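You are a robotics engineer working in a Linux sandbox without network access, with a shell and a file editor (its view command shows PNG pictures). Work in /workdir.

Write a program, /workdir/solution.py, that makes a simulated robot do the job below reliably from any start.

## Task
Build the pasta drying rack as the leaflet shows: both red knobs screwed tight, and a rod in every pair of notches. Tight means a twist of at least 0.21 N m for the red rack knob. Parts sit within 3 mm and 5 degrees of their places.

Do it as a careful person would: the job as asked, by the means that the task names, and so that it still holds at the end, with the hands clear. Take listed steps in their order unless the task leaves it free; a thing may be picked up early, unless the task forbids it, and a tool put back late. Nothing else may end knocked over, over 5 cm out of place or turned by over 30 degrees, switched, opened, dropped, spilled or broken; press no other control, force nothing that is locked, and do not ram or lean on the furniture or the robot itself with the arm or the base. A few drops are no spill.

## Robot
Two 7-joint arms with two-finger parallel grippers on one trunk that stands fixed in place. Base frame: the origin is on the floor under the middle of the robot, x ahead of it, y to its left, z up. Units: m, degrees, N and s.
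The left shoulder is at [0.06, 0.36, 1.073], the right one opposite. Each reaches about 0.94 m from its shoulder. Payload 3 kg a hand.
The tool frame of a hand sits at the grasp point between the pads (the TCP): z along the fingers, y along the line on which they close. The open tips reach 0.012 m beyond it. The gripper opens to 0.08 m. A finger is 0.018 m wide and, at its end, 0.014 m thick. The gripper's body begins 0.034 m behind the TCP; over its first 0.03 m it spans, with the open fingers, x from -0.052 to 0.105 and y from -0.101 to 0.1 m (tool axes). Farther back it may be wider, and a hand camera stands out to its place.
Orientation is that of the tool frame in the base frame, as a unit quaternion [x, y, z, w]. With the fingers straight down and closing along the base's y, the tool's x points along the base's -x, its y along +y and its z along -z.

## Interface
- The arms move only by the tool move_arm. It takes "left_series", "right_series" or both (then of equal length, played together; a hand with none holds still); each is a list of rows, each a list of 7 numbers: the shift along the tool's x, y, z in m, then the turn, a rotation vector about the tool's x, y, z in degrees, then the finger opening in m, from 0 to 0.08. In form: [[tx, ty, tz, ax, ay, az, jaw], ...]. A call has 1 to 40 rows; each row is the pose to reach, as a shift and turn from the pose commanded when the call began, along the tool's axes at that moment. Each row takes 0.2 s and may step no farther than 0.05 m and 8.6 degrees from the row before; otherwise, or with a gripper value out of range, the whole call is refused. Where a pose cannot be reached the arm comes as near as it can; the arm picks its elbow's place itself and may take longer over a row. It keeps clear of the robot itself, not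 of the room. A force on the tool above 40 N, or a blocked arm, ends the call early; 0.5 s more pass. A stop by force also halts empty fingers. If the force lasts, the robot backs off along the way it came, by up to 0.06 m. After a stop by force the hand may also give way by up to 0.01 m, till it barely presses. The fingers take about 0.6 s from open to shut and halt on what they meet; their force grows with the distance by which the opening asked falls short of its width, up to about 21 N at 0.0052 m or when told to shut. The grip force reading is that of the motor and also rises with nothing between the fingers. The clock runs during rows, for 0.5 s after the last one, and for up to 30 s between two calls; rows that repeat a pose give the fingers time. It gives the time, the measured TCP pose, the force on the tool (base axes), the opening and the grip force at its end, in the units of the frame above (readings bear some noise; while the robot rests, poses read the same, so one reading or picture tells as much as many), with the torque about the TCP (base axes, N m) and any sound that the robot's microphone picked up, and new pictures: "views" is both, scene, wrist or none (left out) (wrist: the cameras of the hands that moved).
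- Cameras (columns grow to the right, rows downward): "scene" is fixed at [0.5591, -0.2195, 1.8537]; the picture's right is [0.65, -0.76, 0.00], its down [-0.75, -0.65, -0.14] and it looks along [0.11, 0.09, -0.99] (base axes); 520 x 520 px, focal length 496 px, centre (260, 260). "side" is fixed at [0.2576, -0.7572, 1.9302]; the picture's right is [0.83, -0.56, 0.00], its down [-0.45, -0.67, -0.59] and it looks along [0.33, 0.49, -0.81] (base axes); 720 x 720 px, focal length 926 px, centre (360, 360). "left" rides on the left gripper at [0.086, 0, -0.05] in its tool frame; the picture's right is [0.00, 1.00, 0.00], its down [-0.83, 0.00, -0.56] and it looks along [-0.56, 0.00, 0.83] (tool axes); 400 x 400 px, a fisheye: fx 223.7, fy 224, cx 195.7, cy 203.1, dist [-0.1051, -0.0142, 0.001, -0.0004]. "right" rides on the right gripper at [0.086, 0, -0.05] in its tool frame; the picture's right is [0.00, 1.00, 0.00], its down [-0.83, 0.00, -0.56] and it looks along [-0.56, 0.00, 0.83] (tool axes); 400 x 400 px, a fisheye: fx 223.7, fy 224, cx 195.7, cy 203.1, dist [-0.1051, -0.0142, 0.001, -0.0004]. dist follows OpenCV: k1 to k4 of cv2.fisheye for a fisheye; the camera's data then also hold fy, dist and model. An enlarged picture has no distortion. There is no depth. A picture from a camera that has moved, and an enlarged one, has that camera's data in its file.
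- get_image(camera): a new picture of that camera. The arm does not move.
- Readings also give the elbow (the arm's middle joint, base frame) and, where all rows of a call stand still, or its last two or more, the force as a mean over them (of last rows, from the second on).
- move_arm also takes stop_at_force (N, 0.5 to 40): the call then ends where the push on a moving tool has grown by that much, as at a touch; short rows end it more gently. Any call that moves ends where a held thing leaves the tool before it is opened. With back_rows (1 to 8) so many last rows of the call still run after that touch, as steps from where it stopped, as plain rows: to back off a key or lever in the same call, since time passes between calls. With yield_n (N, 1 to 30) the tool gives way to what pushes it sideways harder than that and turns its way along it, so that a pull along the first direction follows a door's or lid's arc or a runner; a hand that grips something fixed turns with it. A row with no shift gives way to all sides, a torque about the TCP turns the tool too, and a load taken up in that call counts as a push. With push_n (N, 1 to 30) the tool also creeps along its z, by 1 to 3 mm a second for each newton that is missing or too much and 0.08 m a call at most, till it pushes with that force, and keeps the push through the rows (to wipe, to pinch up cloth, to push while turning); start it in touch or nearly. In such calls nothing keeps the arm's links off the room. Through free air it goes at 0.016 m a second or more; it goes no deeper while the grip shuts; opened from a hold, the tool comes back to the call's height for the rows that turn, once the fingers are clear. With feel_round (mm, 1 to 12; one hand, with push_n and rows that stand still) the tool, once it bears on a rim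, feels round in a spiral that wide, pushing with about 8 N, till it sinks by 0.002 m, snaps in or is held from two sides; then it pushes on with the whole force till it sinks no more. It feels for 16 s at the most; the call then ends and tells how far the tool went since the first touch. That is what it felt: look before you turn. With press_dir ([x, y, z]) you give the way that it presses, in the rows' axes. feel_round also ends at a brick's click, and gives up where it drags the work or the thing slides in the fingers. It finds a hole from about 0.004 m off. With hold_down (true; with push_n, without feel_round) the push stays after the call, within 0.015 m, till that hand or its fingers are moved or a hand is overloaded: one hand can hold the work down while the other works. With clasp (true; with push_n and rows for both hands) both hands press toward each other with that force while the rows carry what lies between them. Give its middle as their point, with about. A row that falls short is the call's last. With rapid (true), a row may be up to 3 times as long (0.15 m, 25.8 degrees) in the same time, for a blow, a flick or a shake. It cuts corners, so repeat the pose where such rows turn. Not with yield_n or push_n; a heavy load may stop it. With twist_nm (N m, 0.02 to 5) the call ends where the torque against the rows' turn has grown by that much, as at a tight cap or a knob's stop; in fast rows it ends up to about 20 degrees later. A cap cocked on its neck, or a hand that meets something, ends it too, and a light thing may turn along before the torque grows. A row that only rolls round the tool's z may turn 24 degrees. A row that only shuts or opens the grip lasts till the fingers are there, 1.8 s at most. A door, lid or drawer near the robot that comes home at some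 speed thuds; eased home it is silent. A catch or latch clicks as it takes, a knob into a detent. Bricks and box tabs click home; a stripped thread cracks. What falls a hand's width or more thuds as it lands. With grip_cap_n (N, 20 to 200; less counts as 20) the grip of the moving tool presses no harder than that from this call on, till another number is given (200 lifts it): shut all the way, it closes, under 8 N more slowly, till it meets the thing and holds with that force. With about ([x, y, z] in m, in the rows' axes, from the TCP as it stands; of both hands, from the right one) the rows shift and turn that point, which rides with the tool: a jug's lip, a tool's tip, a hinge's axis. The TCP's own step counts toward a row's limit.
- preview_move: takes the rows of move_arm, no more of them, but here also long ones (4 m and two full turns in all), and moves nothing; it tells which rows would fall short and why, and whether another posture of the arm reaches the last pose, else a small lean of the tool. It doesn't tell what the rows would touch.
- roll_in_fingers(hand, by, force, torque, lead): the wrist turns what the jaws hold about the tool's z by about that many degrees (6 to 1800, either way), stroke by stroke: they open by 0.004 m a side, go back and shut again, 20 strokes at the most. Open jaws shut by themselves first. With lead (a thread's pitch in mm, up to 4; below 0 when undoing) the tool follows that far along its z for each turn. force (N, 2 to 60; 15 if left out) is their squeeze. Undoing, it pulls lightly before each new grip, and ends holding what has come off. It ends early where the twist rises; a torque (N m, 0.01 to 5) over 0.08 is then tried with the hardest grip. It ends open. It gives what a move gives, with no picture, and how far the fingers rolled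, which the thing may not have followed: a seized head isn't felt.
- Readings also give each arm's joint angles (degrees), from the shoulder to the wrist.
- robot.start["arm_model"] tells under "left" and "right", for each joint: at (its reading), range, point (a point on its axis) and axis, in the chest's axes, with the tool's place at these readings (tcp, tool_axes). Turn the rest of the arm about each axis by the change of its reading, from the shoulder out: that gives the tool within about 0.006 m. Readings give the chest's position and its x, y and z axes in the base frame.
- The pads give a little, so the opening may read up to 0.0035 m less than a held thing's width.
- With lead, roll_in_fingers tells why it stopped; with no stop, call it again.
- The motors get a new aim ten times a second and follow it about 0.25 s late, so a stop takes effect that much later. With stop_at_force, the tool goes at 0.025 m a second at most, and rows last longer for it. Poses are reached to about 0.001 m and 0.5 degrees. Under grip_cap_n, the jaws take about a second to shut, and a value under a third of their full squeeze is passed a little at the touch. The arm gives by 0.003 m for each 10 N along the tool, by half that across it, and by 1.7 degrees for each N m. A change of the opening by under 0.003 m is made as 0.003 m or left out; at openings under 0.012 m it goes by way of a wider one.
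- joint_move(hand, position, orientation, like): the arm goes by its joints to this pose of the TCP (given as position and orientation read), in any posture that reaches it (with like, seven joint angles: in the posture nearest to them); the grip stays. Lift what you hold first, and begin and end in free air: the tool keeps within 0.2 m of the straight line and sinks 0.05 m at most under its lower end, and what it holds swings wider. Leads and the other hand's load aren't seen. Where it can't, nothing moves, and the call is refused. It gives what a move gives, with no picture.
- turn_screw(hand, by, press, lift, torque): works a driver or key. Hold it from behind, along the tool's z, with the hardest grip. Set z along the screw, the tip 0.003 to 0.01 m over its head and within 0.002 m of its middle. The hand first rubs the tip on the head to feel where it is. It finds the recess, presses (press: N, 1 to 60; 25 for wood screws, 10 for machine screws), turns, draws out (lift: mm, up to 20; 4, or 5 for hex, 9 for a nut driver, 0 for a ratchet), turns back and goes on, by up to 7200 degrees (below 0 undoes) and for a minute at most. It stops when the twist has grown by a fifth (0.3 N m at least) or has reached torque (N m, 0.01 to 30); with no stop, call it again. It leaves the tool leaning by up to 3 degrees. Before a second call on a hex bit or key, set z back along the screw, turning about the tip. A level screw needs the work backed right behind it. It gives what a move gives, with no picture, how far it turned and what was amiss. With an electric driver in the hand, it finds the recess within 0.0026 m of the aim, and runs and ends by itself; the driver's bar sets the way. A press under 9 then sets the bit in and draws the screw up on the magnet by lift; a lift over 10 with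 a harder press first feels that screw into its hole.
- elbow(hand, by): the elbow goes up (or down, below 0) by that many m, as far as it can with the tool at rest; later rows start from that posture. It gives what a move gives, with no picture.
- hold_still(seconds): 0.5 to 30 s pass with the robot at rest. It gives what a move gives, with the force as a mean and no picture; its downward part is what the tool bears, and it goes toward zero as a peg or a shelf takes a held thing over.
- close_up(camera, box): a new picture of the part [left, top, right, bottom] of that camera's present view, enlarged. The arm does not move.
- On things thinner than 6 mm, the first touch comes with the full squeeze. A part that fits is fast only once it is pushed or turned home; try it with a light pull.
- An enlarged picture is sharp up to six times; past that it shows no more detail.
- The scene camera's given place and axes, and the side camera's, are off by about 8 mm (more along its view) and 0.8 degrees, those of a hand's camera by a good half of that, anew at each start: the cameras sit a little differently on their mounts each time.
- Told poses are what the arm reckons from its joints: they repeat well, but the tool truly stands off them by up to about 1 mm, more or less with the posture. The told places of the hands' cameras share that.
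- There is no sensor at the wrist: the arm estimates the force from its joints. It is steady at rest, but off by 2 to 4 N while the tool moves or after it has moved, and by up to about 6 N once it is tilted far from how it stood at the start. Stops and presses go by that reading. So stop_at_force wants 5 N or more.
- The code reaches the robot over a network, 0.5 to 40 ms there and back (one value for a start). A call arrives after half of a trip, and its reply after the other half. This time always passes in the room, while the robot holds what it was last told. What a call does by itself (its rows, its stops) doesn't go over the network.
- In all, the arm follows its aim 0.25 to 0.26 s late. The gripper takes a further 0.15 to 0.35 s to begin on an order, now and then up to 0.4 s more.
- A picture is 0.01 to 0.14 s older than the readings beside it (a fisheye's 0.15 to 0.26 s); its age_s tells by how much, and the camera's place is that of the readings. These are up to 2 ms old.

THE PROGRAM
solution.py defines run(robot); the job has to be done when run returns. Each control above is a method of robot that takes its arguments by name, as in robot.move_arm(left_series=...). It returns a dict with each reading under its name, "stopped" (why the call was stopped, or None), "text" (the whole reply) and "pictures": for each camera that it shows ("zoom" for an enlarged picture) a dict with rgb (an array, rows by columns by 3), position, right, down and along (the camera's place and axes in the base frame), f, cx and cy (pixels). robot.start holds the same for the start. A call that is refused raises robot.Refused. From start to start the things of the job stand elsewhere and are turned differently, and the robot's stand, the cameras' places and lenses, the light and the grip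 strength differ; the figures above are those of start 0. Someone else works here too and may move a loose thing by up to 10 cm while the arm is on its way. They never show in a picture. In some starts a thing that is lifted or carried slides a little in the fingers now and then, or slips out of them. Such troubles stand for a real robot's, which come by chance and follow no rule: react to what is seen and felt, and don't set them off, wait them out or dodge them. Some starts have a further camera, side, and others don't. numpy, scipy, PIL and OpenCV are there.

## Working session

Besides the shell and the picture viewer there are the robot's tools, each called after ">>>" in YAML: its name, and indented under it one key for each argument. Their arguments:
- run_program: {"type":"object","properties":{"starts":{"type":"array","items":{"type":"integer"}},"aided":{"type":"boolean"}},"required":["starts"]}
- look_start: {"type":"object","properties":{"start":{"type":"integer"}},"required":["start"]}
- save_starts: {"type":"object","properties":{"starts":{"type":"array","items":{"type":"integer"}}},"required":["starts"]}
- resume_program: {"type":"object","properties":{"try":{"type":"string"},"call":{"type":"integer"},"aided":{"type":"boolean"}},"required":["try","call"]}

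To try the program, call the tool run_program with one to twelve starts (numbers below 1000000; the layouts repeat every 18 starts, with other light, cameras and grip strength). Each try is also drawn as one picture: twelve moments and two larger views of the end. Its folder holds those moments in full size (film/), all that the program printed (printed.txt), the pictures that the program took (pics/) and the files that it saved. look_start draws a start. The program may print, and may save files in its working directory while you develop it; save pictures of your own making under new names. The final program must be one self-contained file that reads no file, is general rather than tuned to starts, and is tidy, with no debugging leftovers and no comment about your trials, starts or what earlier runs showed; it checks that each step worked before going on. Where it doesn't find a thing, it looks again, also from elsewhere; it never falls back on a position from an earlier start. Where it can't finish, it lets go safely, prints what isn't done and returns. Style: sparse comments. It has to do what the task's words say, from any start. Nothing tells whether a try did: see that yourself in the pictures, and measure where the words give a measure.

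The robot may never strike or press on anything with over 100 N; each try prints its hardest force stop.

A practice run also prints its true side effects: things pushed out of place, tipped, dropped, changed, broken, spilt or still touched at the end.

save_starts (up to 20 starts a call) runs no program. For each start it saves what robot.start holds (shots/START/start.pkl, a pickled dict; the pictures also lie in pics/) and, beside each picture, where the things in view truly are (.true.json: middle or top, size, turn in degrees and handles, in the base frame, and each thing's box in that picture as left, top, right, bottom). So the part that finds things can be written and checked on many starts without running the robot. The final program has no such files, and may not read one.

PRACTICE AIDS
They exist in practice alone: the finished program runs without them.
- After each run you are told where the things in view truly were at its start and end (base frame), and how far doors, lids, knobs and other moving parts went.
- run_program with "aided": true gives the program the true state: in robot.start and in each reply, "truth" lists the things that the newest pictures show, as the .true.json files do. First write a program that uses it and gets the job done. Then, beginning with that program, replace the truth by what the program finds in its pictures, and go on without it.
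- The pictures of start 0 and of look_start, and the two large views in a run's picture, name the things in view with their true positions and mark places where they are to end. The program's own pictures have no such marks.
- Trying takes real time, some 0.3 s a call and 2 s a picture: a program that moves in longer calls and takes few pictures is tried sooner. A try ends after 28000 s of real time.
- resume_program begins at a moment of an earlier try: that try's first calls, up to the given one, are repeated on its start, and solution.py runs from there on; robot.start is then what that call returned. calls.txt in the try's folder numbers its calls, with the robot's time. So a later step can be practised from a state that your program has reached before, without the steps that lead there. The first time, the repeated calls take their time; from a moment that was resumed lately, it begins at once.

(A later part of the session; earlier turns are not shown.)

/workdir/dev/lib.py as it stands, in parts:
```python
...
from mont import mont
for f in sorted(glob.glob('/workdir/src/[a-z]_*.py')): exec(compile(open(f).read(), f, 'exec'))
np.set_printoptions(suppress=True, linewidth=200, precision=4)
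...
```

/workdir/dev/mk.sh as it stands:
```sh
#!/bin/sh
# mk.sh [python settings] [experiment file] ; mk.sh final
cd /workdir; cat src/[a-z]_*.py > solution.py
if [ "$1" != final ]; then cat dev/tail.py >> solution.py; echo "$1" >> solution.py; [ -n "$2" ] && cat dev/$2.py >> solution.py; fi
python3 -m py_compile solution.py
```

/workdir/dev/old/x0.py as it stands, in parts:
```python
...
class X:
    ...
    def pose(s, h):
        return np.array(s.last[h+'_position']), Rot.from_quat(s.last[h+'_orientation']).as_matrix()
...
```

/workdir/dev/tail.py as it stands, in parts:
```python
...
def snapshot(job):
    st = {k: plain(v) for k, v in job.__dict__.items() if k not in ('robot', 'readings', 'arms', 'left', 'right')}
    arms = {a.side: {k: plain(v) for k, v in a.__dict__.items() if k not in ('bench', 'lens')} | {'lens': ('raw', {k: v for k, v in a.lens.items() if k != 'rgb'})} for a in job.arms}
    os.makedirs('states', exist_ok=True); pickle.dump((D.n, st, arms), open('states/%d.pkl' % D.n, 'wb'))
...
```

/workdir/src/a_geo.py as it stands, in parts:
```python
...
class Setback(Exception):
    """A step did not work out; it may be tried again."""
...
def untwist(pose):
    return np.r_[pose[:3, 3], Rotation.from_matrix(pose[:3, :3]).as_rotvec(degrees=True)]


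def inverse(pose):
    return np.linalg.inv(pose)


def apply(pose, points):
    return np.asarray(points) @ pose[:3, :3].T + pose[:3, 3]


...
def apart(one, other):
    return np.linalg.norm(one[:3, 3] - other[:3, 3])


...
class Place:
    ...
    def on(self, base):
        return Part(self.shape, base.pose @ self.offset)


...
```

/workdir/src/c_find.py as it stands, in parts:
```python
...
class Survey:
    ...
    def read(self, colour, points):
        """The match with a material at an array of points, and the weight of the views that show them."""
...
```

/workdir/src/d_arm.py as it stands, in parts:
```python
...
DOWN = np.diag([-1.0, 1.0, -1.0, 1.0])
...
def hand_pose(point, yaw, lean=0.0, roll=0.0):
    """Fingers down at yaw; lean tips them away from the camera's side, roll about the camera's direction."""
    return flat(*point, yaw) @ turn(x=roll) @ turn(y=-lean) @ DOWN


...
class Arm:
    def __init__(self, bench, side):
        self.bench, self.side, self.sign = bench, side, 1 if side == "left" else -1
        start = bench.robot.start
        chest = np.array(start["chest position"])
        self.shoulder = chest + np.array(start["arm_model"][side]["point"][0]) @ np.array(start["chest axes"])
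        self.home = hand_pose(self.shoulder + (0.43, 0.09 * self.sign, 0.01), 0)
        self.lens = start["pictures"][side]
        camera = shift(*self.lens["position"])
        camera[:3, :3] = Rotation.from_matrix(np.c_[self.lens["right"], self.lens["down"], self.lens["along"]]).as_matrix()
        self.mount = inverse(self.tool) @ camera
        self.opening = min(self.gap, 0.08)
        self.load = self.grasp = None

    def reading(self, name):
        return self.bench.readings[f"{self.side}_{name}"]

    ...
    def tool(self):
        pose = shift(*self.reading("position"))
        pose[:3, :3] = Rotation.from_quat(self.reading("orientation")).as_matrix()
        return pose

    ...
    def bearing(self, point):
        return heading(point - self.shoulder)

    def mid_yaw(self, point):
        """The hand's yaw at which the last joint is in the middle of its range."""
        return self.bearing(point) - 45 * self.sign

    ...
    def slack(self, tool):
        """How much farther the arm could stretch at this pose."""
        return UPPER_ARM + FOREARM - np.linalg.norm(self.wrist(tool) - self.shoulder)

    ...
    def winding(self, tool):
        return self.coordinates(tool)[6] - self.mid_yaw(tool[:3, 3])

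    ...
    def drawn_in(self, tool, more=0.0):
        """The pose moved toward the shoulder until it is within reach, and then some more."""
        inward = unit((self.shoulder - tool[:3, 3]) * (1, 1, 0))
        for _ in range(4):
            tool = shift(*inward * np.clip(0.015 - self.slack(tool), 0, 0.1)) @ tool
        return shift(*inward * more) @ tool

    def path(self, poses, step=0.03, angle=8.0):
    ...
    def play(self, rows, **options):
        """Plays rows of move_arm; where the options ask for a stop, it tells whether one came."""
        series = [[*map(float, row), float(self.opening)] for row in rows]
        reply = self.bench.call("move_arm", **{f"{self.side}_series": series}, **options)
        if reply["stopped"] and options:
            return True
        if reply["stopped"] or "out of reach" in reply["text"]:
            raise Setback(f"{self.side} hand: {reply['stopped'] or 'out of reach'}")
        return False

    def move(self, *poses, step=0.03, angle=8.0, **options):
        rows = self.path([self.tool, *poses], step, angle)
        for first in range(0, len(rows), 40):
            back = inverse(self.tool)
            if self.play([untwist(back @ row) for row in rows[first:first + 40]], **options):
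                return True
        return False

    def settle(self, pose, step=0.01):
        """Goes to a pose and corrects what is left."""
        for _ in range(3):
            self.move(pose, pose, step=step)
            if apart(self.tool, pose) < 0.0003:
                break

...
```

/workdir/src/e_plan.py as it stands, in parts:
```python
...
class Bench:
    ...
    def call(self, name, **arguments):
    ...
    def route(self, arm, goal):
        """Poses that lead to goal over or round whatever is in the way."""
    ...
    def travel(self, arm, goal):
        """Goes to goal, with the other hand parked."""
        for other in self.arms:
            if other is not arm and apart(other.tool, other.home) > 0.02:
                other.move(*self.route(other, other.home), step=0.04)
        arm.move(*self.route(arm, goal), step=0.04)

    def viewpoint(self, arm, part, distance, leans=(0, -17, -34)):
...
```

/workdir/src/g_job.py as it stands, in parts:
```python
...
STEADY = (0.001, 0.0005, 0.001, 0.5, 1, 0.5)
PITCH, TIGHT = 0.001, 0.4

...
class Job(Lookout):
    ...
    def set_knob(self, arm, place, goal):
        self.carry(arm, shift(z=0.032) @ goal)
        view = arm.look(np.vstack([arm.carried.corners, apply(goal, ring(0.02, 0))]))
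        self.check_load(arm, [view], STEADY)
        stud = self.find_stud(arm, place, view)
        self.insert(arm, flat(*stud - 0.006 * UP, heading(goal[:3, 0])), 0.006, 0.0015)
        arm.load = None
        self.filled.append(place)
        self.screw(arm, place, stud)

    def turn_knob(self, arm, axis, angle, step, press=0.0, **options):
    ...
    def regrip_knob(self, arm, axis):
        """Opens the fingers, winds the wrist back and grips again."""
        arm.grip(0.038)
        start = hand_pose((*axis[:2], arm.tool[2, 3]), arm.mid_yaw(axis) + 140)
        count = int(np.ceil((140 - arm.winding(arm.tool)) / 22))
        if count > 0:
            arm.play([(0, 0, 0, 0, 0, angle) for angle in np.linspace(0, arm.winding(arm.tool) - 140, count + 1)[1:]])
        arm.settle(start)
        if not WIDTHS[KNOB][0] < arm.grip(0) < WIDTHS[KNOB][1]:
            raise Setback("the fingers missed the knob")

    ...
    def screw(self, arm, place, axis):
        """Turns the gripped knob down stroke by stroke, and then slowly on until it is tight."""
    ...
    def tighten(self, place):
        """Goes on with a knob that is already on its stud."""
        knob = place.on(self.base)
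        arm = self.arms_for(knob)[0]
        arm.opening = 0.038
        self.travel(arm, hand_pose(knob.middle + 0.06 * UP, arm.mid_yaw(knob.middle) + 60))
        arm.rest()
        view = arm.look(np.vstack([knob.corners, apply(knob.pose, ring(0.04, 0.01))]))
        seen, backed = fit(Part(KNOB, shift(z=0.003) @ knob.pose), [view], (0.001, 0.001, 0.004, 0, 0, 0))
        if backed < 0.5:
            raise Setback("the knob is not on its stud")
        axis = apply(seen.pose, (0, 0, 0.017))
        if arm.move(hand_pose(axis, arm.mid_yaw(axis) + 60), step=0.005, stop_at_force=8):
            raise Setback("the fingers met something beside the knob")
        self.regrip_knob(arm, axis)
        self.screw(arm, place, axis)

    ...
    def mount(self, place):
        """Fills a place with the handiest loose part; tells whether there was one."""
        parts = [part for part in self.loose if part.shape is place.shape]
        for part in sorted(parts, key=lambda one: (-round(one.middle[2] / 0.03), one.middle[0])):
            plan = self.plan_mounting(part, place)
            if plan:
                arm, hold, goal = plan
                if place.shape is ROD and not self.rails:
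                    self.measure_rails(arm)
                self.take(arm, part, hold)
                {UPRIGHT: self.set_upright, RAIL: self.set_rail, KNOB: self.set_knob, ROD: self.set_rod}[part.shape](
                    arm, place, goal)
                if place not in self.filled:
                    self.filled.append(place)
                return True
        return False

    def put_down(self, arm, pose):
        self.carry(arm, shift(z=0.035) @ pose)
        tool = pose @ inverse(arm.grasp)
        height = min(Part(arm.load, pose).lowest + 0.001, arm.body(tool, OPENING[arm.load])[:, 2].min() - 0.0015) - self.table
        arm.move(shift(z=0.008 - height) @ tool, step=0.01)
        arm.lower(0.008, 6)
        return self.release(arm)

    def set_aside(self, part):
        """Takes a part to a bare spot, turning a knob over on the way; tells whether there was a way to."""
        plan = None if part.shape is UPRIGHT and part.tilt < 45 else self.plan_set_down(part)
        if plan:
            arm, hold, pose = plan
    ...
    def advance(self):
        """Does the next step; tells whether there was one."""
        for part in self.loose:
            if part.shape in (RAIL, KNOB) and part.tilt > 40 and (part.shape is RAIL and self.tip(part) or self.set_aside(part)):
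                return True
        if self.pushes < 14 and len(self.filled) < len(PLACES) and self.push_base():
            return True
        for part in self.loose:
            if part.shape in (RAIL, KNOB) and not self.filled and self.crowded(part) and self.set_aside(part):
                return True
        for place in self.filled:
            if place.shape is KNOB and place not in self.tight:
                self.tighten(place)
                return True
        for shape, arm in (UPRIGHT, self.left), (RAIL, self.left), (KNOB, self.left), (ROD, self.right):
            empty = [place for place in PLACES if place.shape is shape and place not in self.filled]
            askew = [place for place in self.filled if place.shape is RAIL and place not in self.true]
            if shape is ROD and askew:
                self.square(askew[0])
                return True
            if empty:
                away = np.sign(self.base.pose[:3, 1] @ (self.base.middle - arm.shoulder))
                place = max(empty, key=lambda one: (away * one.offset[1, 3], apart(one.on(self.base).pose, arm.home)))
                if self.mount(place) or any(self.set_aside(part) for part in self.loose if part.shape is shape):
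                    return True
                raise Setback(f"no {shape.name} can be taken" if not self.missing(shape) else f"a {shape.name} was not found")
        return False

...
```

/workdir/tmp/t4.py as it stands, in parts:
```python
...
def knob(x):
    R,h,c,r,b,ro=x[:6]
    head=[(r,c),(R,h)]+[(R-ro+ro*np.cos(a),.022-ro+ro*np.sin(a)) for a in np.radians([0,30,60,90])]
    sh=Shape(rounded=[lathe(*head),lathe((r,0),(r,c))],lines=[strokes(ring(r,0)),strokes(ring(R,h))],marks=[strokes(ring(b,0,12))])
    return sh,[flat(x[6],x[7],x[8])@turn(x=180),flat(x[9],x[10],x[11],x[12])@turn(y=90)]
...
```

>>> run_program:
  starts: [11]
  aided: true

```text
start 11: the program ran to its end; ended at 100 s after 60 calls; force stops 0; side effects: none; picture: runs/032_start11/film.png
truly, at the start (base frame, m): pasta rack base middle [0.783, 0.102, 0.755], turned 27.0 degrees; pasta rack upright middle [0.855, 0.37, 0.843], turned -90.0 degrees; notched rail middle [0.77, 0.5, 0.765], turned -90.0 degrees; pasta rack upright middle [0.785, 0.37, 0.843], turned -90.0 degrees; notched rail middle [0.77, 0.442, 0.765], turned -90.0 degrees; drying rod middle [0.663, -0.224, 0.76], turned 179.0 degrees; drying rod middle [0.692, -0.225, 0.76], turned -1.0 degrees; drying rod middle [0.723, -0.225, 0.76], turned 179.0 degrees; drying rod middle [0.753, -0.225, 0.76], turned 179.0 degrees; drying rod middle [0.783, -0.226, 0.76], turned 179.0 degrees; drying rod middle [0.813, -0.226, 0.76], turned 179.0 degrees; drying rod middle [0.842, -0.226, 0.76], turned -1.0 degrees; drying rod middle [0.873, -0.227, 0.76], turned 179.0 degrees; red rack knob middle [0.72, 0.37, 0.767], turned -90.0 degrees; red rack knob middle [0.637, 0.38, 0.767], turned 78.0 degrees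; rod board middle [0.767, -0.225, 0.752], turned -91.0 degrees
truly, at the end (base frame, m): pasta rack base middle [0.783, 0.102, 0.755], turned 27.0 degrees; pasta rack upright middle [0.855, 0.37, 0.843], turned -90.0 degrees; notched rail middle [0.77, 0.5, 0.765], turned -90.0 degrees; pasta rack upright middle [0.785, 0.37, 0.843], turned -90.0 degrees; notched rail middle [0.77, 0.442, 0.765], turned -90.0 degrees; drying rod middle [0.663, -0.224, 0.76], turned 179.0 degrees; drying rod middle [0.692, -0.225, 0.76], turned -1.0 degrees; drying rod middle [0.723, -0.225, 0.76], turned 179.0 degrees; drying rod middle [0.753, -0.225, 0.76], turned 179.0 degrees; drying rod middle [0.783, -0.226, 0.76], turned 179.0 degrees; drying rod middle [0.813, -0.226, 0.76], turned 179.0 degrees; drying rod middle [0.842, -0.226, 0.76], turned -1.0 degrees; drying rod middle [0.873, -0.227, 0.76], turned 179.0 degrees; red rack knob middle [0.72, 0.37, 0.767], turned -90.0 degrees; red rack knob middle [0.637, 0.38, 0.767], turned 78.0 degrees; orange tea towel middle [0.718, -0.527, 0.761], its own corners [[0.66, -0.425, 0.741], [0.747, -0.456, 0.741], [0.809, -0.473, 0.741], [0.709, -0.637, 0.741]], 25% lying open
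0.5, 0.3, -0.2]] ang [0.16 0.11 0.16 0.16]
[17] 0.02 1 res [[-0.3, -0.5, -0.2], [0.3, 1.1, 0.2], [-0.1, 0.3, 0.1], [-0.8, 0.2, 0.7]] ang [0.16 0.   0.11 0.11]
[21] 0.008 4 res [[0.1, -0.3, -0.1], [0.1, -0.0, -0.3], [0.1, -0.3, -0.4], [-0.1, 0.0, -0.8]] ang [0.11 0.16 0.16 0.16]
[22] far [-0.6     0.1    -1.     -0.1012 -0.151   0.0007]
[26] 0.002 1 res [[-0.0, -0.3, -0.3], [-0.3, 0.0, -0.4], [-0.0, 0.5, -0.4], [-0.2, -0.5, -0.0]] ang [0.18 0.18 0.18 0.18]
[30] 0.004 1 res [[-0.4, -0.2, 0.4], [0.3, 0.2, -0.8], [-0.4, -0.2, -0.5], [0.2, 0.5, -0.2]] ang [0.18 0.18 0.18 0.18]
[34] 0.008 1 res [[0.1, -0.1, -0.3], [-0.7, -0.1, -1.2], [0.4, 0.1, -0.7], [0.2, 0.2, -0.2]] ang [0.18 0.22 0.22 0.18]
[38] 0.02 1 res [[-0.1, 0.2, -0.2], [-0.3, 0.0, -0.0], [-0.5, 0.1, -0.5], [-0.4, 0.0, -0.4]] ang [0.18 0.34 0.18 0.34]
[42] 0.008 4 res [[-0.5, 0.1, -0.2], [0.1, -0.4, -0.1], [0.3, -0.1, -0.1], [-0.7, -0.2, -0.3]] ang [0.18 0.18 0.18 0.18]
[43] right -0.55 [-11.7, 9.2, -4.5, 124.2, -16.2, 13.6, -157.6] [0.1881, -0.3929, 1.3722]
[44] right -0.35 [-2.9, 5.5, 2.9, 129.1, -22.0, 12.5, -152.5] [0.172, -0.3609, 1.3802]
[45] right -0.15 [5.4, 10.1, 11.4, 123.1, -23.8, 14.0, -152.2] [0.193, -0.3311, 1.37]
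[46] home [-20.3, -19.2, 7.9, 137.0, 3.0, 62.4, -14.1] [0.039, -0.3403, 1.3979]
[47] left 0.02 [-2.8, 20.9, 31.1, 110.4, -38.5, 21.3, -143.2] [0.2409, 0.3259, 1.343]
[48] left 0.22 [-17.4, 8.8, 28.4, 125.9, -30.0, 14.4, -147.7] [0.1858, 0.358, 1.3742]
[49] left 0.42 [-26.7, 6.1, 20.4, 128.9, -26.3, 12.4, -149.7] [0.1721, 0.384, 1.3789]
[50] left 0.62 [-34.3, 13.1, 12.7, 119.0, -24.6, 15.8, -151.6] [0.1939, 0.4291, 1.363]
[51] home [-34.5, -20.5, 21.4, 137.2, 8.1, 62.3, -18.1] [0.045, 0.3131, 1.396]
[52] right -0.55 [-14.5, 9.2, -1.8, 124.3, -17.5, 13.2, -156.2] [0.187, -0.396, 1.3719]
[53] right -0.35 [-6.1, 5.4, 6.1, 129.5, -21.6, 12.2, -153.4] [0.1718, -0.3629, 1.3801]
[54] right -0.15 [3.0, 10.4, 13.8, 122.5, -25.3, 15.1, -150.9] [0.1952, -0.333, 1.3689]
[55] home [-22.3, -19.3, 9.6, 137.5, 4.2, 61.5, -15.2] [0.0397, -0.3369, 1.398]
[56] left 0.02 [0.3, 20.3, 27.7, 110.6, -36.3, 20.4, -144.6] [0.2379, 0.3208, 1.3441]
[57] left 0.22 [-13.6, 8.3, 24.5, 126.4, -28.5, 13.5, -148.5] [0.1849, 0.355, 1.3749]
[58] left 0.42 [-22.6, 6.0, 16.6, 128.7, -25.5, 13.0, -150.0] [0.1718, 0.3809, 1.379]
[59] left 0.62 [-30.7, 12.9, 9.2, 119.3, -23.1, 15.4, -152.6] [0.1951, 0.4252, 1.3631]
[60] home [-28.7, -20.1, 15.8, 137.4, 6.2, 61.9, -16.4] [0.0409, 0.3241, 1.3971]
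calls 60 views 0 real 68
```

```bash
cd /workdir; python - <<'E'
def sub(p, a, b):
    s=open(p).read(); assert s.count(a)==1, (p, a, s.count(a)); open(p,'w').write(s.replace(a,b))
d='src/d_arm.py'
sub(d,"self.home = hand_pose(self.shoulder + (0.43, 0.09 * self.sign, 0.01), 0)","self.home = hand_pose(self.shoulder + (0.57, 0.26 * self.sign, 0.02), -60 * self.sign)")
sub(d,'''        if reply["stopped"] and options:
            return True
        if reply["stopped"] or "out of reach" in reply["text"]:
            raise Setback(f"{self.side} hand: {reply['stopped'] or 'out of reach'}")
        return False
''','''        if reply["stopped"] and (not options or "left the tool" in reply["stopped"]):
            raise Setback(reply["stopped"])
        return bool(reply["stopped"])
''')
sub(d,'''                return True
        return False

    def settle''','''                return True
        lacking = apart(self.tool, poses[-1])
        if lacking > 0.004 and "out of reach" in self.bench.readings["text"]:
            self.play([untwist(inverse(row) @ self.tool) for row in self.path([poses[-1], self.tool])[::-1]])
            if lacking > 0.012:
                raise Setback(f"the {self.side} hand fell short")
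        return False

    def unwind(self):
        """Sets straight the shoulder's joints, which wind up against each other over many moves."""
        self.bench.call("joint_move", hand=self.side, position=self.reading("position"),
                        orientation=self.reading("orientation"),
                        like=[-float(self.bearing(self.tool[:3, 3])), 15, 0, 100, 0, 65, -45 * self.sign])

    def settle''')
sub(d,"self.play([untwist(inverse(row) @ self.tool) for row in self.path([poses[-1], self.tool])[::-1]])","self.play([untwist(inverse(poses[-1]) @ row) for row in self.path([poses[-1], self.tool])])")
sub(d,"""        for _ in range(3):
            self.move(pose, pose, step=step)
            if apart(self.tool, pose) < 0.0003:""","""        for _ in range(4):
            self.move(pose, pose, step=step)
            if apart(self.tool, pose) < 0.0004:""")
e='src/e_plan.py'
sub(e,"""        arm.move(*self.route(arm, goal), step=0.04)
""","""        if abs(arm.reading("joint angles")[2]) > 50 and not arm.load:
            arm.move(*self.route(arm, arm.home), step=0.04)
            arm.unwind()
        arm.move(*self.route(arm, goal), step=0.04)
""")
g='src/g_job.py'
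sub(g,'''        start = hand_pose((*axis[:2], arm.tool[2, 3]), arm.mid_yaw(axis) + 140)
        count = int(np.ceil((140 - arm.winding(arm.tool)) / 22))
        if count > 0:
            arm.play([(0, 0, 0, 0, 0, angle) for angle in np.linspace(0, arm.winding(arm.tool) - 140, count + 1)[1:]])
        arm.settle(start)
''','''        start, back = hand_pose(axis, arm.mid_yaw(axis) + 140), arm.winding(arm.tool) - 140
        rolls = [(0, 0, 0, 0, 0, angle) for angle in np.linspace(0, back, int(abs(back) // 22) + 2)[1:]]
        arm.play([*rolls, untwist(inverse(arm.tool) @ start)])
''')
sub(g,"        self.screw(arm, place, stud)\n","        self.screw(arm, place, np.r_[stud[:2], goal[2, 3] + KNOB_GRIP_Z])\n")
sub(g,"        axis = apply(seen.pose, (0, 0, 0.017))\n","        axis = np.r_[seen.pose[:2, 3], knob.pose[2, 3] + KNOB_GRIP_Z]\n")
sub(g,"PITCH, TIGHT = 0.001, 0.4","PITCH, TIGHT, KNOB_GRIP_Z = 0.001, 0.4, 0.0185")
sub(g,"apart(one.on(self.base).pose, arm.home)))","-arm.slack(one.on(self.base).pose @ DOWN)))")
E
grep -n "arm.slack(one" src/g_job.py
```

```text
414:                place = max(empty, key=lambda one: (away * one.offset[1, 3], -arm.slack(one.on(self.base).pose @ DOWN)))
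```

```bash
cd /workdir; python - <<'E'
def sub(p, a, b):
    s=open(p).read(); assert s.count(a)==1, (p, a, s.count(a)); open(p,'w').write(s.replace(a,b))
sub('src/g_job.py',"""                place = max(empty, key=lambda one: (away * one.offset[1, 3], -arm.slack(one.on(self.base).pose @ DOWN)))
""","""                place = max(empty, key=lambda one: (away * one.offset[1, 3],
                                                    np.linalg.norm(one.on(self.base).middle - arm.shoulder)))
""")
E
cat > dev/sub.py <<'E'
def sub(p, a, b):
    p = '/workdir/src/' + {'a':'a_geo','b':'b_see','c':'c_find','d':'d_arm','e':'e_plan','f':'f_look','g':'g_job'}[p] + '.py' if len(p) == 1 else p
    s = open(p).read(); assert s.count(a) == 1, (p, a, s.count(a)); open(p, 'w').write(s.replace(a, b))
E
grep -n "def unwind" -A6 src/d_arm.py; grep -n "KNOB_GRIP_Z" src/g_job.py; sh dev/mk.sh "RESUME='/workdir/runs/030_start11/states/189.pkl'; MAX_SETBACKS=0"
```

```text
142:    def unwind(self):
143-        """Sets straight the shoulder's joints, which wind up against each other over many moves."""
144-        self.bench.call("joint_move", hand=self.side, position=self.reading("position"),
145-                        orientation=self.reading("orientation"),
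146-                        like=[-float(self.bearing(self.tool[:3, 3])), 15, 0, 100, 0, 65, -45 * self.sign])
147-
148-    def settle(self, pose, step=0.01):
7:PITCH, TIGHT, KNOB_GRIP_Z = 0.001, 0.4, 0.0185
142:        self.screw(arm, place, np.r_[stud[:2], goal[2, 3] + KNOB_GRIP_Z])
209:        axis = np.r_[seen.pose[:2, 3], knob.pose[2, 3] + KNOB_GRIP_Z]
```

```bash
cd /workdir; sed -i "s/if k not in ('robot', 'readings', 'arms', 'left', 'right')}/if k not in ('robot', 'readings', 'arms', 'left', 'right', 'review')}/" dev/tail.py; sh dev/mk.sh "MAX_SETBACKS=1"
```

```text
(no output)
```

>>> run_program:
  starts: [11,5]
  aided: true

```text
start 11: the program ran to its end; ended at 673 s after 393 calls; force stops 0; side effects: dryer knob is still touched; picture: runs/033_start11/film.png
truly, at the start (base frame, m): pasta rack base middle [0.783, 0.102, 0.755], turned 27.0 degrees; pasta rack upright middle [0.855, 0.37, 0.843], turned -90.0 degrees; notched rail middle [0.77, 0.5, 0.765], turned -90.0 degrees; pasta rack upright middle [0.785, 0.37, 0.843], turned -90.0 degrees; notched rail middle [0.77, 0.442, 0.765], turned -90.0 degrees; drying rod middle [0.663, -0.224, 0.76], turned 179.0 degrees; drying rod middle [0.692, -0.225, 0.76], turned -1.0 degrees; drying rod middle [0.723, -0.225, 0.76], turned 179.0 degrees; drying rod middle [0.753, -0.225, 0.76], turned 179.0 degrees; drying rod middle [0.783, -0.226, 0.76], turned 179.0 degrees; drying rod middle [0.813, -0.226, 0.76], turned 179.0 degrees; drying rod middle [0.842, -0.226, 0.76], turned -1.0 degrees; drying rod middle [0.873, -0.227, 0.76], turned 179.0 degrees; red rack knob middle [0.72, 0.37, 0.767], turned -90.0 degrees; red rack knob middle [0.637, 0.38, 0.767], turned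 78.0 degrees; rod board middle [0.767, -0.225, 0.752], turned -91.0 degrees
truly, at the end (base frame, m): pasta rack base middle [0.702, 0.098, 0.755], turned 23.0 degrees; pasta rack upright middle [0.619, 0.064, 0.85], turned -157.0 degrees; notched rail middle [0.62, 0.063, 0.929], turned -157.0 degrees; pasta rack upright middle [0.79, 0.14, 0.852], turned -158.0 degrees; notched rail middle [0.795, 0.147, 0.93], turned -156.0 degrees; drying rod middle [0.663, -0.224, 0.76], turned 179.0 degrees; drying rod middle [0.692, -0.225, 0.76], turned -1.0 degrees; drying rod middle [0.723, -0.225, 0.76], turned 179.0 degrees; drying rod middle [0.753, -0.225, 0.76], turned 179.0 degrees; drying rod middle [0.783, -0.226, 0.76], turned 179.0 degrees; drying rod middle [0.813, -0.226, 0.76], turned 179.0 degrees; drying rod middle [0.842, -0.226, 0.76], turned -1.0 degrees; drying rod middle [0.873, -0.227, 0.76], turned 179.0 degrees; red rack knob middle [0.72, 0.37, 0.767], turned -90.0 degrees; red rack knob middle [0.796, 0.149, 0.949], turned 13.0 degrees; orange tea towel middle [0.718, -0.527, 0.761], its own corners [[0.66, -0.425, 0.741], [0.747, -0.456, 0.741], [0.809, -0.473, 0.741], [0.709, -0.637, 0.741]], 25% lying open
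[345] setback: stopped in row 13 (left hand): the held thing left the tool; the commanded pose is now the measured one
[393] setback: stopped in row 25 (left hand): the held thing left the tool; the commanded pose is now the measured one
halted
calls 393 views 53 real 949

start 5: the program ran to its end; ended at 185 s after 90 calls; force stops 0; side effects: none; picture: runs/033_start5/film.png
truly, at the start (base frame, m): pasta rack base middle [0.726, 0.048, 0.755], turned -99.0 degrees; pasta rack upright middle [0.857, 0.305, 0.843], turned -99.0 degrees; notched rail middle [0.795, 0.447, 0.765], turned -99.0 degrees; pasta rack upright middle [0.788, 0.316, 0.843], turned -99.0 degrees; notched rail middle [0.737, 0.263, 0.753], turned -101.0 degrees; drying rod middle [0.671, -0.319, 0.76], turned -166.0 degrees; drying rod middle [0.699, -0.312, 0.76], turned 14.0 degrees; drying rod middle [0.729, -0.305, 0.76], turned -166.0 degrees; drying rod middle [0.759, -0.298, 0.76], turned -166.0 degrees; drying rod middle [0.788, -0.291, 0.76], turned -166.0 degrees; drying rod middle [0.817, -0.284, 0.76], turned -166.0 degrees; drying rod middle [0.845, -0.277, 0.76], turned 14.0 degrees; drying rod middle [0.875, -0.269, 0.76], turned -166.0 degrees; red rack knob middle [0.693, 0.344, 0.767], turned -122.0 degrees; red rack knob middle [0.605, 0.363, 0.751], turned -57.0 degrees; pasta rack parts board middle [0.783, 0.378, 0.752], turned -99.0 degrees
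truly, at the end (base frame, m): pasta rack base middle [0.726, 0.048, 0.755], turned -99.0 degrees; pasta rack upright middle [0.857, 0.305, 0.843], turned -99.0 degrees; notched rail middle [0.795, 0.447, 0.765], turned -99.0 degrees; pasta rack upright middle [0.788, 0.316, 0.843], turned -99.0 degrees; notched rail middle [0.737, 0.263, 0.753], turned -101.0 degrees; drying rod middle [0.671, -0.319, 0.76], turned -166.0 degrees; drying rod middle [0.699, -0.312, 0.76], turned 14.0 degrees; drying rod middle [0.729, -0.305, 0.76], turned -166.0 degrees; drying rod middle [0.759, -0.298, 0.76], turned -166.0 degrees; drying rod middle [0.788, -0.291, 0.76], turned -166.0 degrees; drying rod middle [0.817, -0.284, 0.76], turned -166.0 degrees; drying rod middle [0.845, -0.277, 0.76], turned 14.0 degrees; drying rod middle [0.875, -0.269, 0.76], turned -166.0 degrees; red rack knob middle [0.693, 0.344, 0.767], turned -122.0 degrees; red rack knob middle [0.605, 0.363, 0.751], turned -57.0 degrees; rod board middle [0.773, -0.294, 0.752], turned -76.0 degrees
[50] setback: the right hand fell short
[90] setback: the right hand fell short
halted
calls 90 views 21 real 183
```

```bash
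cd /workdir; cat > dev/lg.sh <<'E'
#!/bin/sh
# lg.sh run_start from_call [to_call]
f=$(ls -d /workdir/runs/$1* | head -1)/log.txt
awk -v a=$2 -v b=${3:-99999} '/^[0-9]+ /{n=$1} n+0>=a && n+0<=b' $f | grep -v " hold .*rest<[^t]\| LOOK \|FIT .* find \|FIT .* find_slab \|FIT .* examine \|   >> stopped" | sed 's/: the force on the tool changed by as much as was asked.*/ touch/; s/stop_at_force/saf/; s/<review//; s/travel</tr</; s/<screw<set_knob//; s/, /,/g; s/ move / /; s/; the commanded pose.*//' | cut -c1-${W:-200}
E
W=200 sh dev/lg.sh 033_start5 35 50; echo; W=200 sh dev/lg.sh 033_start11 300 347
```

```text
36 t63 R 15 tr<calibrate  [ 0.6287 -0.6204  1.0937] yaw59.8 sl0 F [1.5,0.0,3.1] T [-0.26,0.24,0.04] gap 0.0799 0.2 q 20 18 -51 98 15 70 -94
37 t68 L 23 tr<calibrate  [0.6804 0.0709 1.0381] yaw-204.9 sl36 F [0.7,1.2,0.4] T [-0.17,0.19,0.03] gap 0.0799 0.1 q 12 14 11 119 -9 10 -172
40 t73 L 16 tr<calibrate  [0.7751 0.154  1.0153] yaw-115.0 sl0 F [-0.4,1.1,1.5] T [-0.26,-0.14,0.18] gap 0.0799 0.0 q 19 39 -4 68 2 71 -100
43 t77 L 13 tr<calibrate  [0.5826 0.1174 1.0091] yaw-24.7 sl10 F [0.7,0.9,-0.1] T [-0.08,-0.05,0.06] gap 0.0799 0.0 q 37 4 -12 125 1 40 -1
46 t98 L 13 tr<feel_height  [0.629  0.6203 1.0937] yaw-60.1 sl0 F [1.0,0.3,0.6] T [-0.19,-0.03,0.13] gap 0.0799 0.0 q 8 15 -37 98 10 69 -91
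47 t99 R 1 tr<feel_height  [ 0.6295 -0.62    1.0934] yaw60.3 sl0 F [2.6,-0.3,2.3] T [-0.18,0.2,-0.06] gap 0.0126 0.2 q 19 19 -50 97 15 70 -94
48 t102 join R 0 unwind<tr<feel_height {'hand': 'right','position': [0.6295,-0.62,1.0934],'orientation': [-0.502,0.865,0.003,-0.001],'like': [24.5303074234489,15,0,100,0,65,45]} [ 0.6291 -0.6202  1.09
49 t107 R 19 tr<feel_height  [ 0.6925 -0.0011  0.8194] yaw87.7 sl0 F [0.9,-2.1,2.9] T [0.11,0.16,-0.07] gap 0.0126 0.0 q 163 -97 -88 76 -97 89 -27
   >> right hand out of reach,approached as far as the arm can: row 18 (row 18: joint 1,2 at its end (1 is at the shoulder); short by 0.018 m and 1.0 degrees)
50 t108 R 2 tr<feel_height  [ 0.6858 -0.053   0.8413] yaw85.5 sl1 F [0.9,-0.2,1.4] T [-0.05,0.31,0.18] gap 0.0126 0.1 q 154 -87 -95 86 -87 84 -25
== SETBACK in review the right hand fell short
PRINT setback: the right hand fell short
== let_go call 50 real 111 []

300 t531 L 35 turn_knob {'twist_nm': 0.25} [0.7836 0.133  0.9568] yaw32.3 sl0 F [0.2,-0.6,-1.4] T [-0.15,0.11,-0.14] gap 0.0284 26.0 q 30 47 -21 66 16 68 42
   STOPPED: stopped in row 3 (left hand): the torque grew by the amount asked
301 t532 hold L 0 rest<twist_felt  [0.7836 0.133  0.9568] yaw32.3 sl0 F [0.2,-0.3,-1.3] T [-0.14,0.1,-0.15] gap 0.0284 26.0 q 30 47 -21 66 16 68 42
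302 t533 L 34 turn_knob {'twist_nm': 0.25} [0.783  0.1327 0.9565] yaw21.4 sl0 F [-1.7,1.2,-1.0] T [-0.08,0.06,-0.16] gap 0.028 26.4 q 29 47 -18 66 14 68 32
   STOPPED: stopped in row 3 (left hand): the torque grew by the amount asked
303 t534 hold L 0 rest<twist_felt  [0.783  0.1326 0.9564] yaw21.4 sl0 F [-1.4,1.0,-1.4] T [-0.12,0.03,-0.16] gap 0.028 25.5 q 29 47 -18 66 14 68 32
304 t535 L 32 turn_knob {'twist_nm': 0.25} [0.783  0.1323 0.9566] yaw-0.2 sl0 F [-2.0,-0.1,-1.4] T [0.06,-0.15,-0.03] gap 0.0264 26.4 q 27 46 -14 66 11 68 12
   STOPPED: stopped in row 5 (left hand): the torque grew by the amount asked
305 t536 hold L 0 rest<twist_felt  [0.7831 0.1323 0.9565] yaw-0.2 sl0 F [-2.0,-0.2,-1.4] T [0.06,-0.14,-0.06] gap 0.0264 26.4 q 27 46 -14 66 11 68 12
306 t537 L 29 turn_knob {'twist_nm': 0.25} [0.7832 0.1325 0.9565] yaw-1.6 sl0 F [-1.5,0.0,-1.2] T [-0.19,-0.09,0.01] gap 0.0268 25.7 q 26 46 -14 66 11 68 10
   STOPPED: stopped in row 2 (left hand): the torque grew by the amount asked
307 t538 hold L 0 rest<twist_felt  [0.7832 0.1323 0.9565] yaw-1.6 sl0 F [-1.4,0.2,-1.1] T [-0.14,-0.09,0.0] gap 0.0264 26.3 q 26 46 -14 66 11 68 10
308 t539 L 29 turn_knob {'twist_nm': 0.25} [0.7832 0.1325 0.9565] yaw-3.2 sl0 F [-0.3,0.9,-1.0] T [-0.17,0.11,0.02] gap 0.0268 25.9 q 26 46 -13 66 10 68 9
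   STOPPED: stopped in row 2 (left hand): the torque grew by the amount asked
309 t540 hold L 0 rest<twist_felt  [0.7832 0.1324 0.9565] yaw-3.3 sl0 F [-0.3,0.9,-1.1] T [-0.15,0.12,-0.01] gap 0.0268 25.6 q 26 46 -13 66 10 68 9
310 t541 L 29 turn_knob {'twist_nm': 0.25} [0.7832 0.1325 0.9565] yaw-5.2 sl0 F [0.0,1.9,-0.8] T [-0.36,0.19,-0.16] gap 0.0276 26.3 q 26 46 -13 66 10 68 7
   STOPPED: stopped in row 2 (left hand): the torque grew by the amount asked
311 t542 hold L 0 rest<twist_felt  [0.7832 0.1324 0.9565] yaw-5.2 sl0 F [0.1,1.7,-0.7] T [-0.33,0.19,-0.16] gap 0.0276 26.1 q 26 46 -13 66 10 68 7
312 t543 L 29 turn_knob {'twist_nm': 0.25} [0.7832 0.1321 0.9565] yaw-11.6 sl0 F [1.3,0.8,-1.3] T [-0.05,0.11,-0.07] gap 0.028 26.0 q 25 46 -12 66 9 67 1
   STOPPED: stopped in row 3 (left hand): the torque grew by the amount asked
313 t544 hold L 0 rest<twist_felt  [0.7833 0.1322 0.9565] yaw-11.5 sl0 F [1.5,0.6,-1.4] T [-0.05,0.12,-0.07] gap 0.028 26.5 q 25 46 -12 66 9 67 1
314 t546 L 28 turn_knob {'twist_nm': 0.25} [0.7824 0.1323 0.9569] yaw-45.8 sl0 F [0.0,-0.6,-1.1] T [0.05,0.11,0.01] gap 0.0264 26.5 q 21 45 -6 67 4 67 -30
   STOPPED: stopped in row 7 (left hand): the torque grew by the amount asked
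315 t547 hold L 0 rest<twist_felt  [0.7825 0.1322 0.9569] yaw-45.9 sl0 F [0.0,-0.5,-1.2] T [0.06,0.11,-0.01] gap 0.0264 25.9 q 21 45 -6 67 4 67 -30
316 t548 L 23 turn_knob {'twist_nm': 0.25} [0.7826 0.1323 0.9569] yaw-47.6 sl0 F [0.3,1.4,-0.4] T [-0.28,0.1,0.04] gap 0.0268 26.1 q 21 45 -5 67 4 67 -31
   STOPPED: stopped in row 2 (left hand): the torque grew by the amount asked
317 t549 hold L 0 rest<twist_felt  [0.7826 0.1323 0.9568] yaw-47.6 sl0 F [0.3,1.1,-0.3] T [-0.28,0.1,0.04] gap 0.0268 25.9 q 21 45 -5 67 4 67 -31
318 t550 L 23 turn_knob {'twist_nm': 0.25} [0.7826 0.1323 0.9569] yaw-49.5 sl0 F [-1.2,-0.5,1.2] T [-0.01,0.02,-0.11] gap 0.0276 25.9 q 20 45 -5 67 3 67 -33
   STOPPED: stopped in row 2 (left hand): the torque grew by the amount asked
319 t551 hold L 0 rest<twist_felt  [0.7826 0.1325 0.9569] yaw-49.5 sl0 F [-1.3,-0.3,1.2] T [-0.01,0.04,-0.12] gap 0.0276 26.0 q 20 45 -5 67 3 67 -33
320 t552 L 22 turn_knob {'twist_nm': 0.25} [0.7825 0.1321 0.9569] yaw-56.7 sl0 F [-1.1,0.0,-0.2] T [0.0,-0.03,-0.02] gap 0.028 26.0 q 20 45 -3 67 2 67 -40
   STOPPED: stopped in row 3 (left hand): the torque grew by the amount asked
321 t553 hold L 0 rest<twist_felt  [0.7827 0.1324 0.9569] yaw-56.6 sl0 F [-1.0,-0.2,-0.3] T [-0.02,-0.05,-0.02] gap 0.028 26.1 q 20 45 -3 67 2 67 -40
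322 t555 L 21 turn_knob {'twist_nm': 0.25} [0.7823 0.1327 0.9569] yaw-93.0 sl1 F [-0.4,0.5,0.9] T [-0.12,0.09,0.05] gap 0.0268 25.4 q 15 45 2 67 -2 66 -74
   STOPPED: stopped in row 7 (left hand): the torque grew by the amount asked
323 t556 hold L 0 rest<twist_felt  [0.7823 0.1325 0.9569] yaw-93.0 sl1 F [-0.4,0.4,0.6] T [-0.09,0.09,0.05] gap 0.0268 26.2 q 15 45 2 67 -2 66 -74
324 t557 L 16 turn_knob {'twist_nm': 0.25} [0.7825 0.1326 0.9569] yaw-94.9 sl1 F [0.4,1.5,-2.2] T [-0.17,0.2,-0.16] gap 0.0272 25.9 q 15 45 3 67 -3 66 -76
   STOPPED: stopped in row 2 (left hand): the torque grew by the amount asked
325 t558 hold L 0 rest<twist_felt  [0.7825 0.1324 0.9569] yaw-95.0 sl1 F [0.3,1.8,-2.2] T [-0.2,0.18,-0.2] gap 0.0272 25.9 q 15 45 3 67 -3 66 -76
326 t559 L 16 turn_knob {'twist_nm': 0.25} [0.7825 0.1323 0.9569] yaw-96.6 sl1 F [-0.1,1.7,-0.1] T [-0.17,0.06,-0.19] gap 0.0276 25.5 q 15 45 3 67 -3 66 -77
   STOPPED: stopped in row 2 (left hand): the torque grew by the amount asked
327 t560 hold L 0 rest<twist_felt  [0.7826 0.1324 0.9569] yaw-96.6 sl1 F [-0.1,1.5,-0.3] T [-0.14,0.05,-0.19] gap 0.0276 26.2 q 15 45 3 67 -3 66 -77
328 t561 L 16 turn_knob {'twist_nm': 0.25} [0.7826 0.1324 0.957 ] yaw-101.8 sl1 F [0.6,0.3,0.2] T [-0.14,0.25,-0.16] gap 0.028 25.7 q 14 45 4 67 -4 66 -82
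   STOPPED: stopped in row 3 (left hand): the torque grew by the amount asked
329 t562 hold L 0 rest<twist_felt  [0.7827 0.1325 0.957 ] yaw-101.8 sl1 F [0.6,0.2,-0.1] T [-0.14,0.25,-0.17] gap 0.028 25.8 q 14 45 4 67 -4 66 -82
330 t563 L 15 turn_knob {'twist_nm': 0.25} [0.7829 0.1333 0.9568] yaw-108.8 sl1 F [-0.2,-0.4,-1.4] T [-0.05,0.09,-0.19] gap 0.0284 26.0 q 13 45 5 67 -5 66 -89
   STOPPED: stopped in row 3 (left hand): the torque grew by the amount asked
331 t564 hold L 0 rest<twist_felt  [0.7829 0.1333 0.9568] yaw-108.8 sl1 F [-0.1,-0.4,-1.4] T [-0.05,0.11,-0.18] gap 0.0284 25.8 q 13 45 5 67 -5 66 -89
332 t566 L 14 turn_knob {'twist_nm': 0.25} [0.7824 0.1328 0.9571] yaw-135.5 sl1 F [-0.3,-2.2,-1.3] T [0.25,0.02,-0.05] gap 0.0264 26.3 q 10 45 10 68 -8 66 -114
   STOPPED: stopped in row 6 (left hand): the torque grew by the amount asked
333 t567 hold L 0 rest<twist_felt  [0.7824 0.1329 0.9571] yaw-135.5 sl1 F [-0.2,-2.1,-1.3] T [0.24,0.08,-0.06] gap 0.0264 25.6 q 10 45 10 68 -8 66 -114
334 t568 L 10 turn_knob {'twist_nm': 0.25} [0.7825 0.1328 0.9571] yaw-137.2 sl1 F [-1.4,-0.7,0.2] T [-0.01,-0.09,0.11] gap 0.0268 25.9 q 10 45 11 68 -9 66 -115
   STOPPED: stopped in row 2 (left hand): the torque grew by the amount asked
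335 t569 hold L 0 rest<twist_felt  [0.7825 0.1328 0.9571] yaw-137.2 sl1 F [-1.4,-0.7,0.0] T [-0.02,-0.09,0.1] gap 0.0264 26.1 q 10 45 11 68 -9 66 -115
336 t572 L 10 turn_knob {'twist_nm': 0.25} [0.781 0.133 0.957] yaw-184.7 sl0 F [-1.1,0.0,-0.1] T [-0.12,0.2,-0.01] gap 0.0268 25.9 q 4 46 19 68 -14 67 -160
   STOPPED: stopped in row 9 (left hand): the torque grew by the amount asked
337 t573 hold L 0 rest<twist_felt  [0.7811 0.1329 0.957 ] yaw-184.7 sl0 F [-1.0,-0.2,-0.4] T [-0.14,0.23,-0.01] gap 0.0268 25.8 q 4 46 19 68 -14 67 -160
338 t574 L 1 grip<regrip_knob  [0.7811 0.1329 0.9571] yaw-184.7 sl0 F [-0.2,0.1,-0.7] T [-0.1,0.18,-0.11] gap 0.038 0.2 q 4 46 19 68 -14 67 -160
339 t577 L 13 regrip_knob  [0.7819 0.1336 0.9569] yaw77.7 sl0 F [0.2,-0.9,-0.6] T [0.01,0.18,-0.15] gap 0.038 0.1 q 32 47 -23 67 18 67 87
340 t578 L 1 grip<regrip_knob  [0.7821 0.134  0.9569] yaw77.7 sl0 F [-0.4,-0.2,-0.5] T [0.01,0.2,-0.15] gap 0.028 25.7 q 32 47 -23 67 17 68 87
341 t579 L 40 turn_knob {'twist_nm': 0.25} [0.7824 0.1339 0.9568] yaw74.4 sl0 F [0.3,-0.6,0.3] T [-0.07,0.14,-0.1] gap 0.0284 25.4 q 31 47 -22 67 17 68 84
   STOPPED: stopped in row 2 (left hand): the torque grew by the amount asked
342 t580 hold L 0 rest<twist_felt  [0.7824 0.1339 0.9568] yaw74.4 sl0 F [0.3,-0.6,0.4] T [-0.08,0.15,-0.09] gap 0.0284 26.2 q 31 47 -22 67 17 68 84
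343 t582 L 40 turn_knob {'twist_nm': 0.25} [0.7829 0.1341 0.957 ] yaw43.7 sl0 F [-0.5,1.0,-1.6] T [-0.26,0.06,0.15] gap 0.0264 26.2 q 28 46 -16 67 13 67 55
   STOPPED: stopped in row 6 (left hand): the torque grew by the amount asked
344 t583 hold L 0 rest<twist_felt  [0.783  0.1339 0.957 ] yaw43.5 sl0 F [0.0,1.4,-1.8] T [-0.17,0.0,0.13] gap 0.0264 26.3 q 28 46 -16 67 13 67 55
345 t587 L 36 turn_knob {'twist_nm': 0.25} [0.7808 0.1345 0.9557] yaw-38.8 sl0 F [-0.9,0.7,-0.2] T [0.0,0.22,-0.05] gap 0.0 20.5 q 19 45 -2 68 2 67 -22
   STOPPED: stopped in row 13 (left hand): the held thing left the tool
== SETBACK in screw stopped in row 13 (left hand): the held thing left the tool
== SETBACK in mount stopped in row 13 (left hand): the held thing left the tool
== SETBACK in advance stopped in row 13 (left hand): the held thing left the tool
PRINT setback: stopped in row 13 (left hand): the held thing left the tool
== let_go call 345 real 856 []
346 t588 L 1 grip<let_go  [0.7807 0.1337 0.9557] yaw-38.8 sl0 F [-0.8,0.4,-0.6] T [0.11,0.19,-0.13] gap 0.0148 0.0 q 19 45 -2 67 2 67 -22
347 t590 L 5 let_go  [0.7813 0.1341 0.9959] yaw-38.8 sl0 F [0.0,0.5,-2.8] T [-0.06,0.05,-0.05] gap 0.0152 0.2 q 18 43 -2 64 1 71 -22
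== review call 347 real 859 []
```

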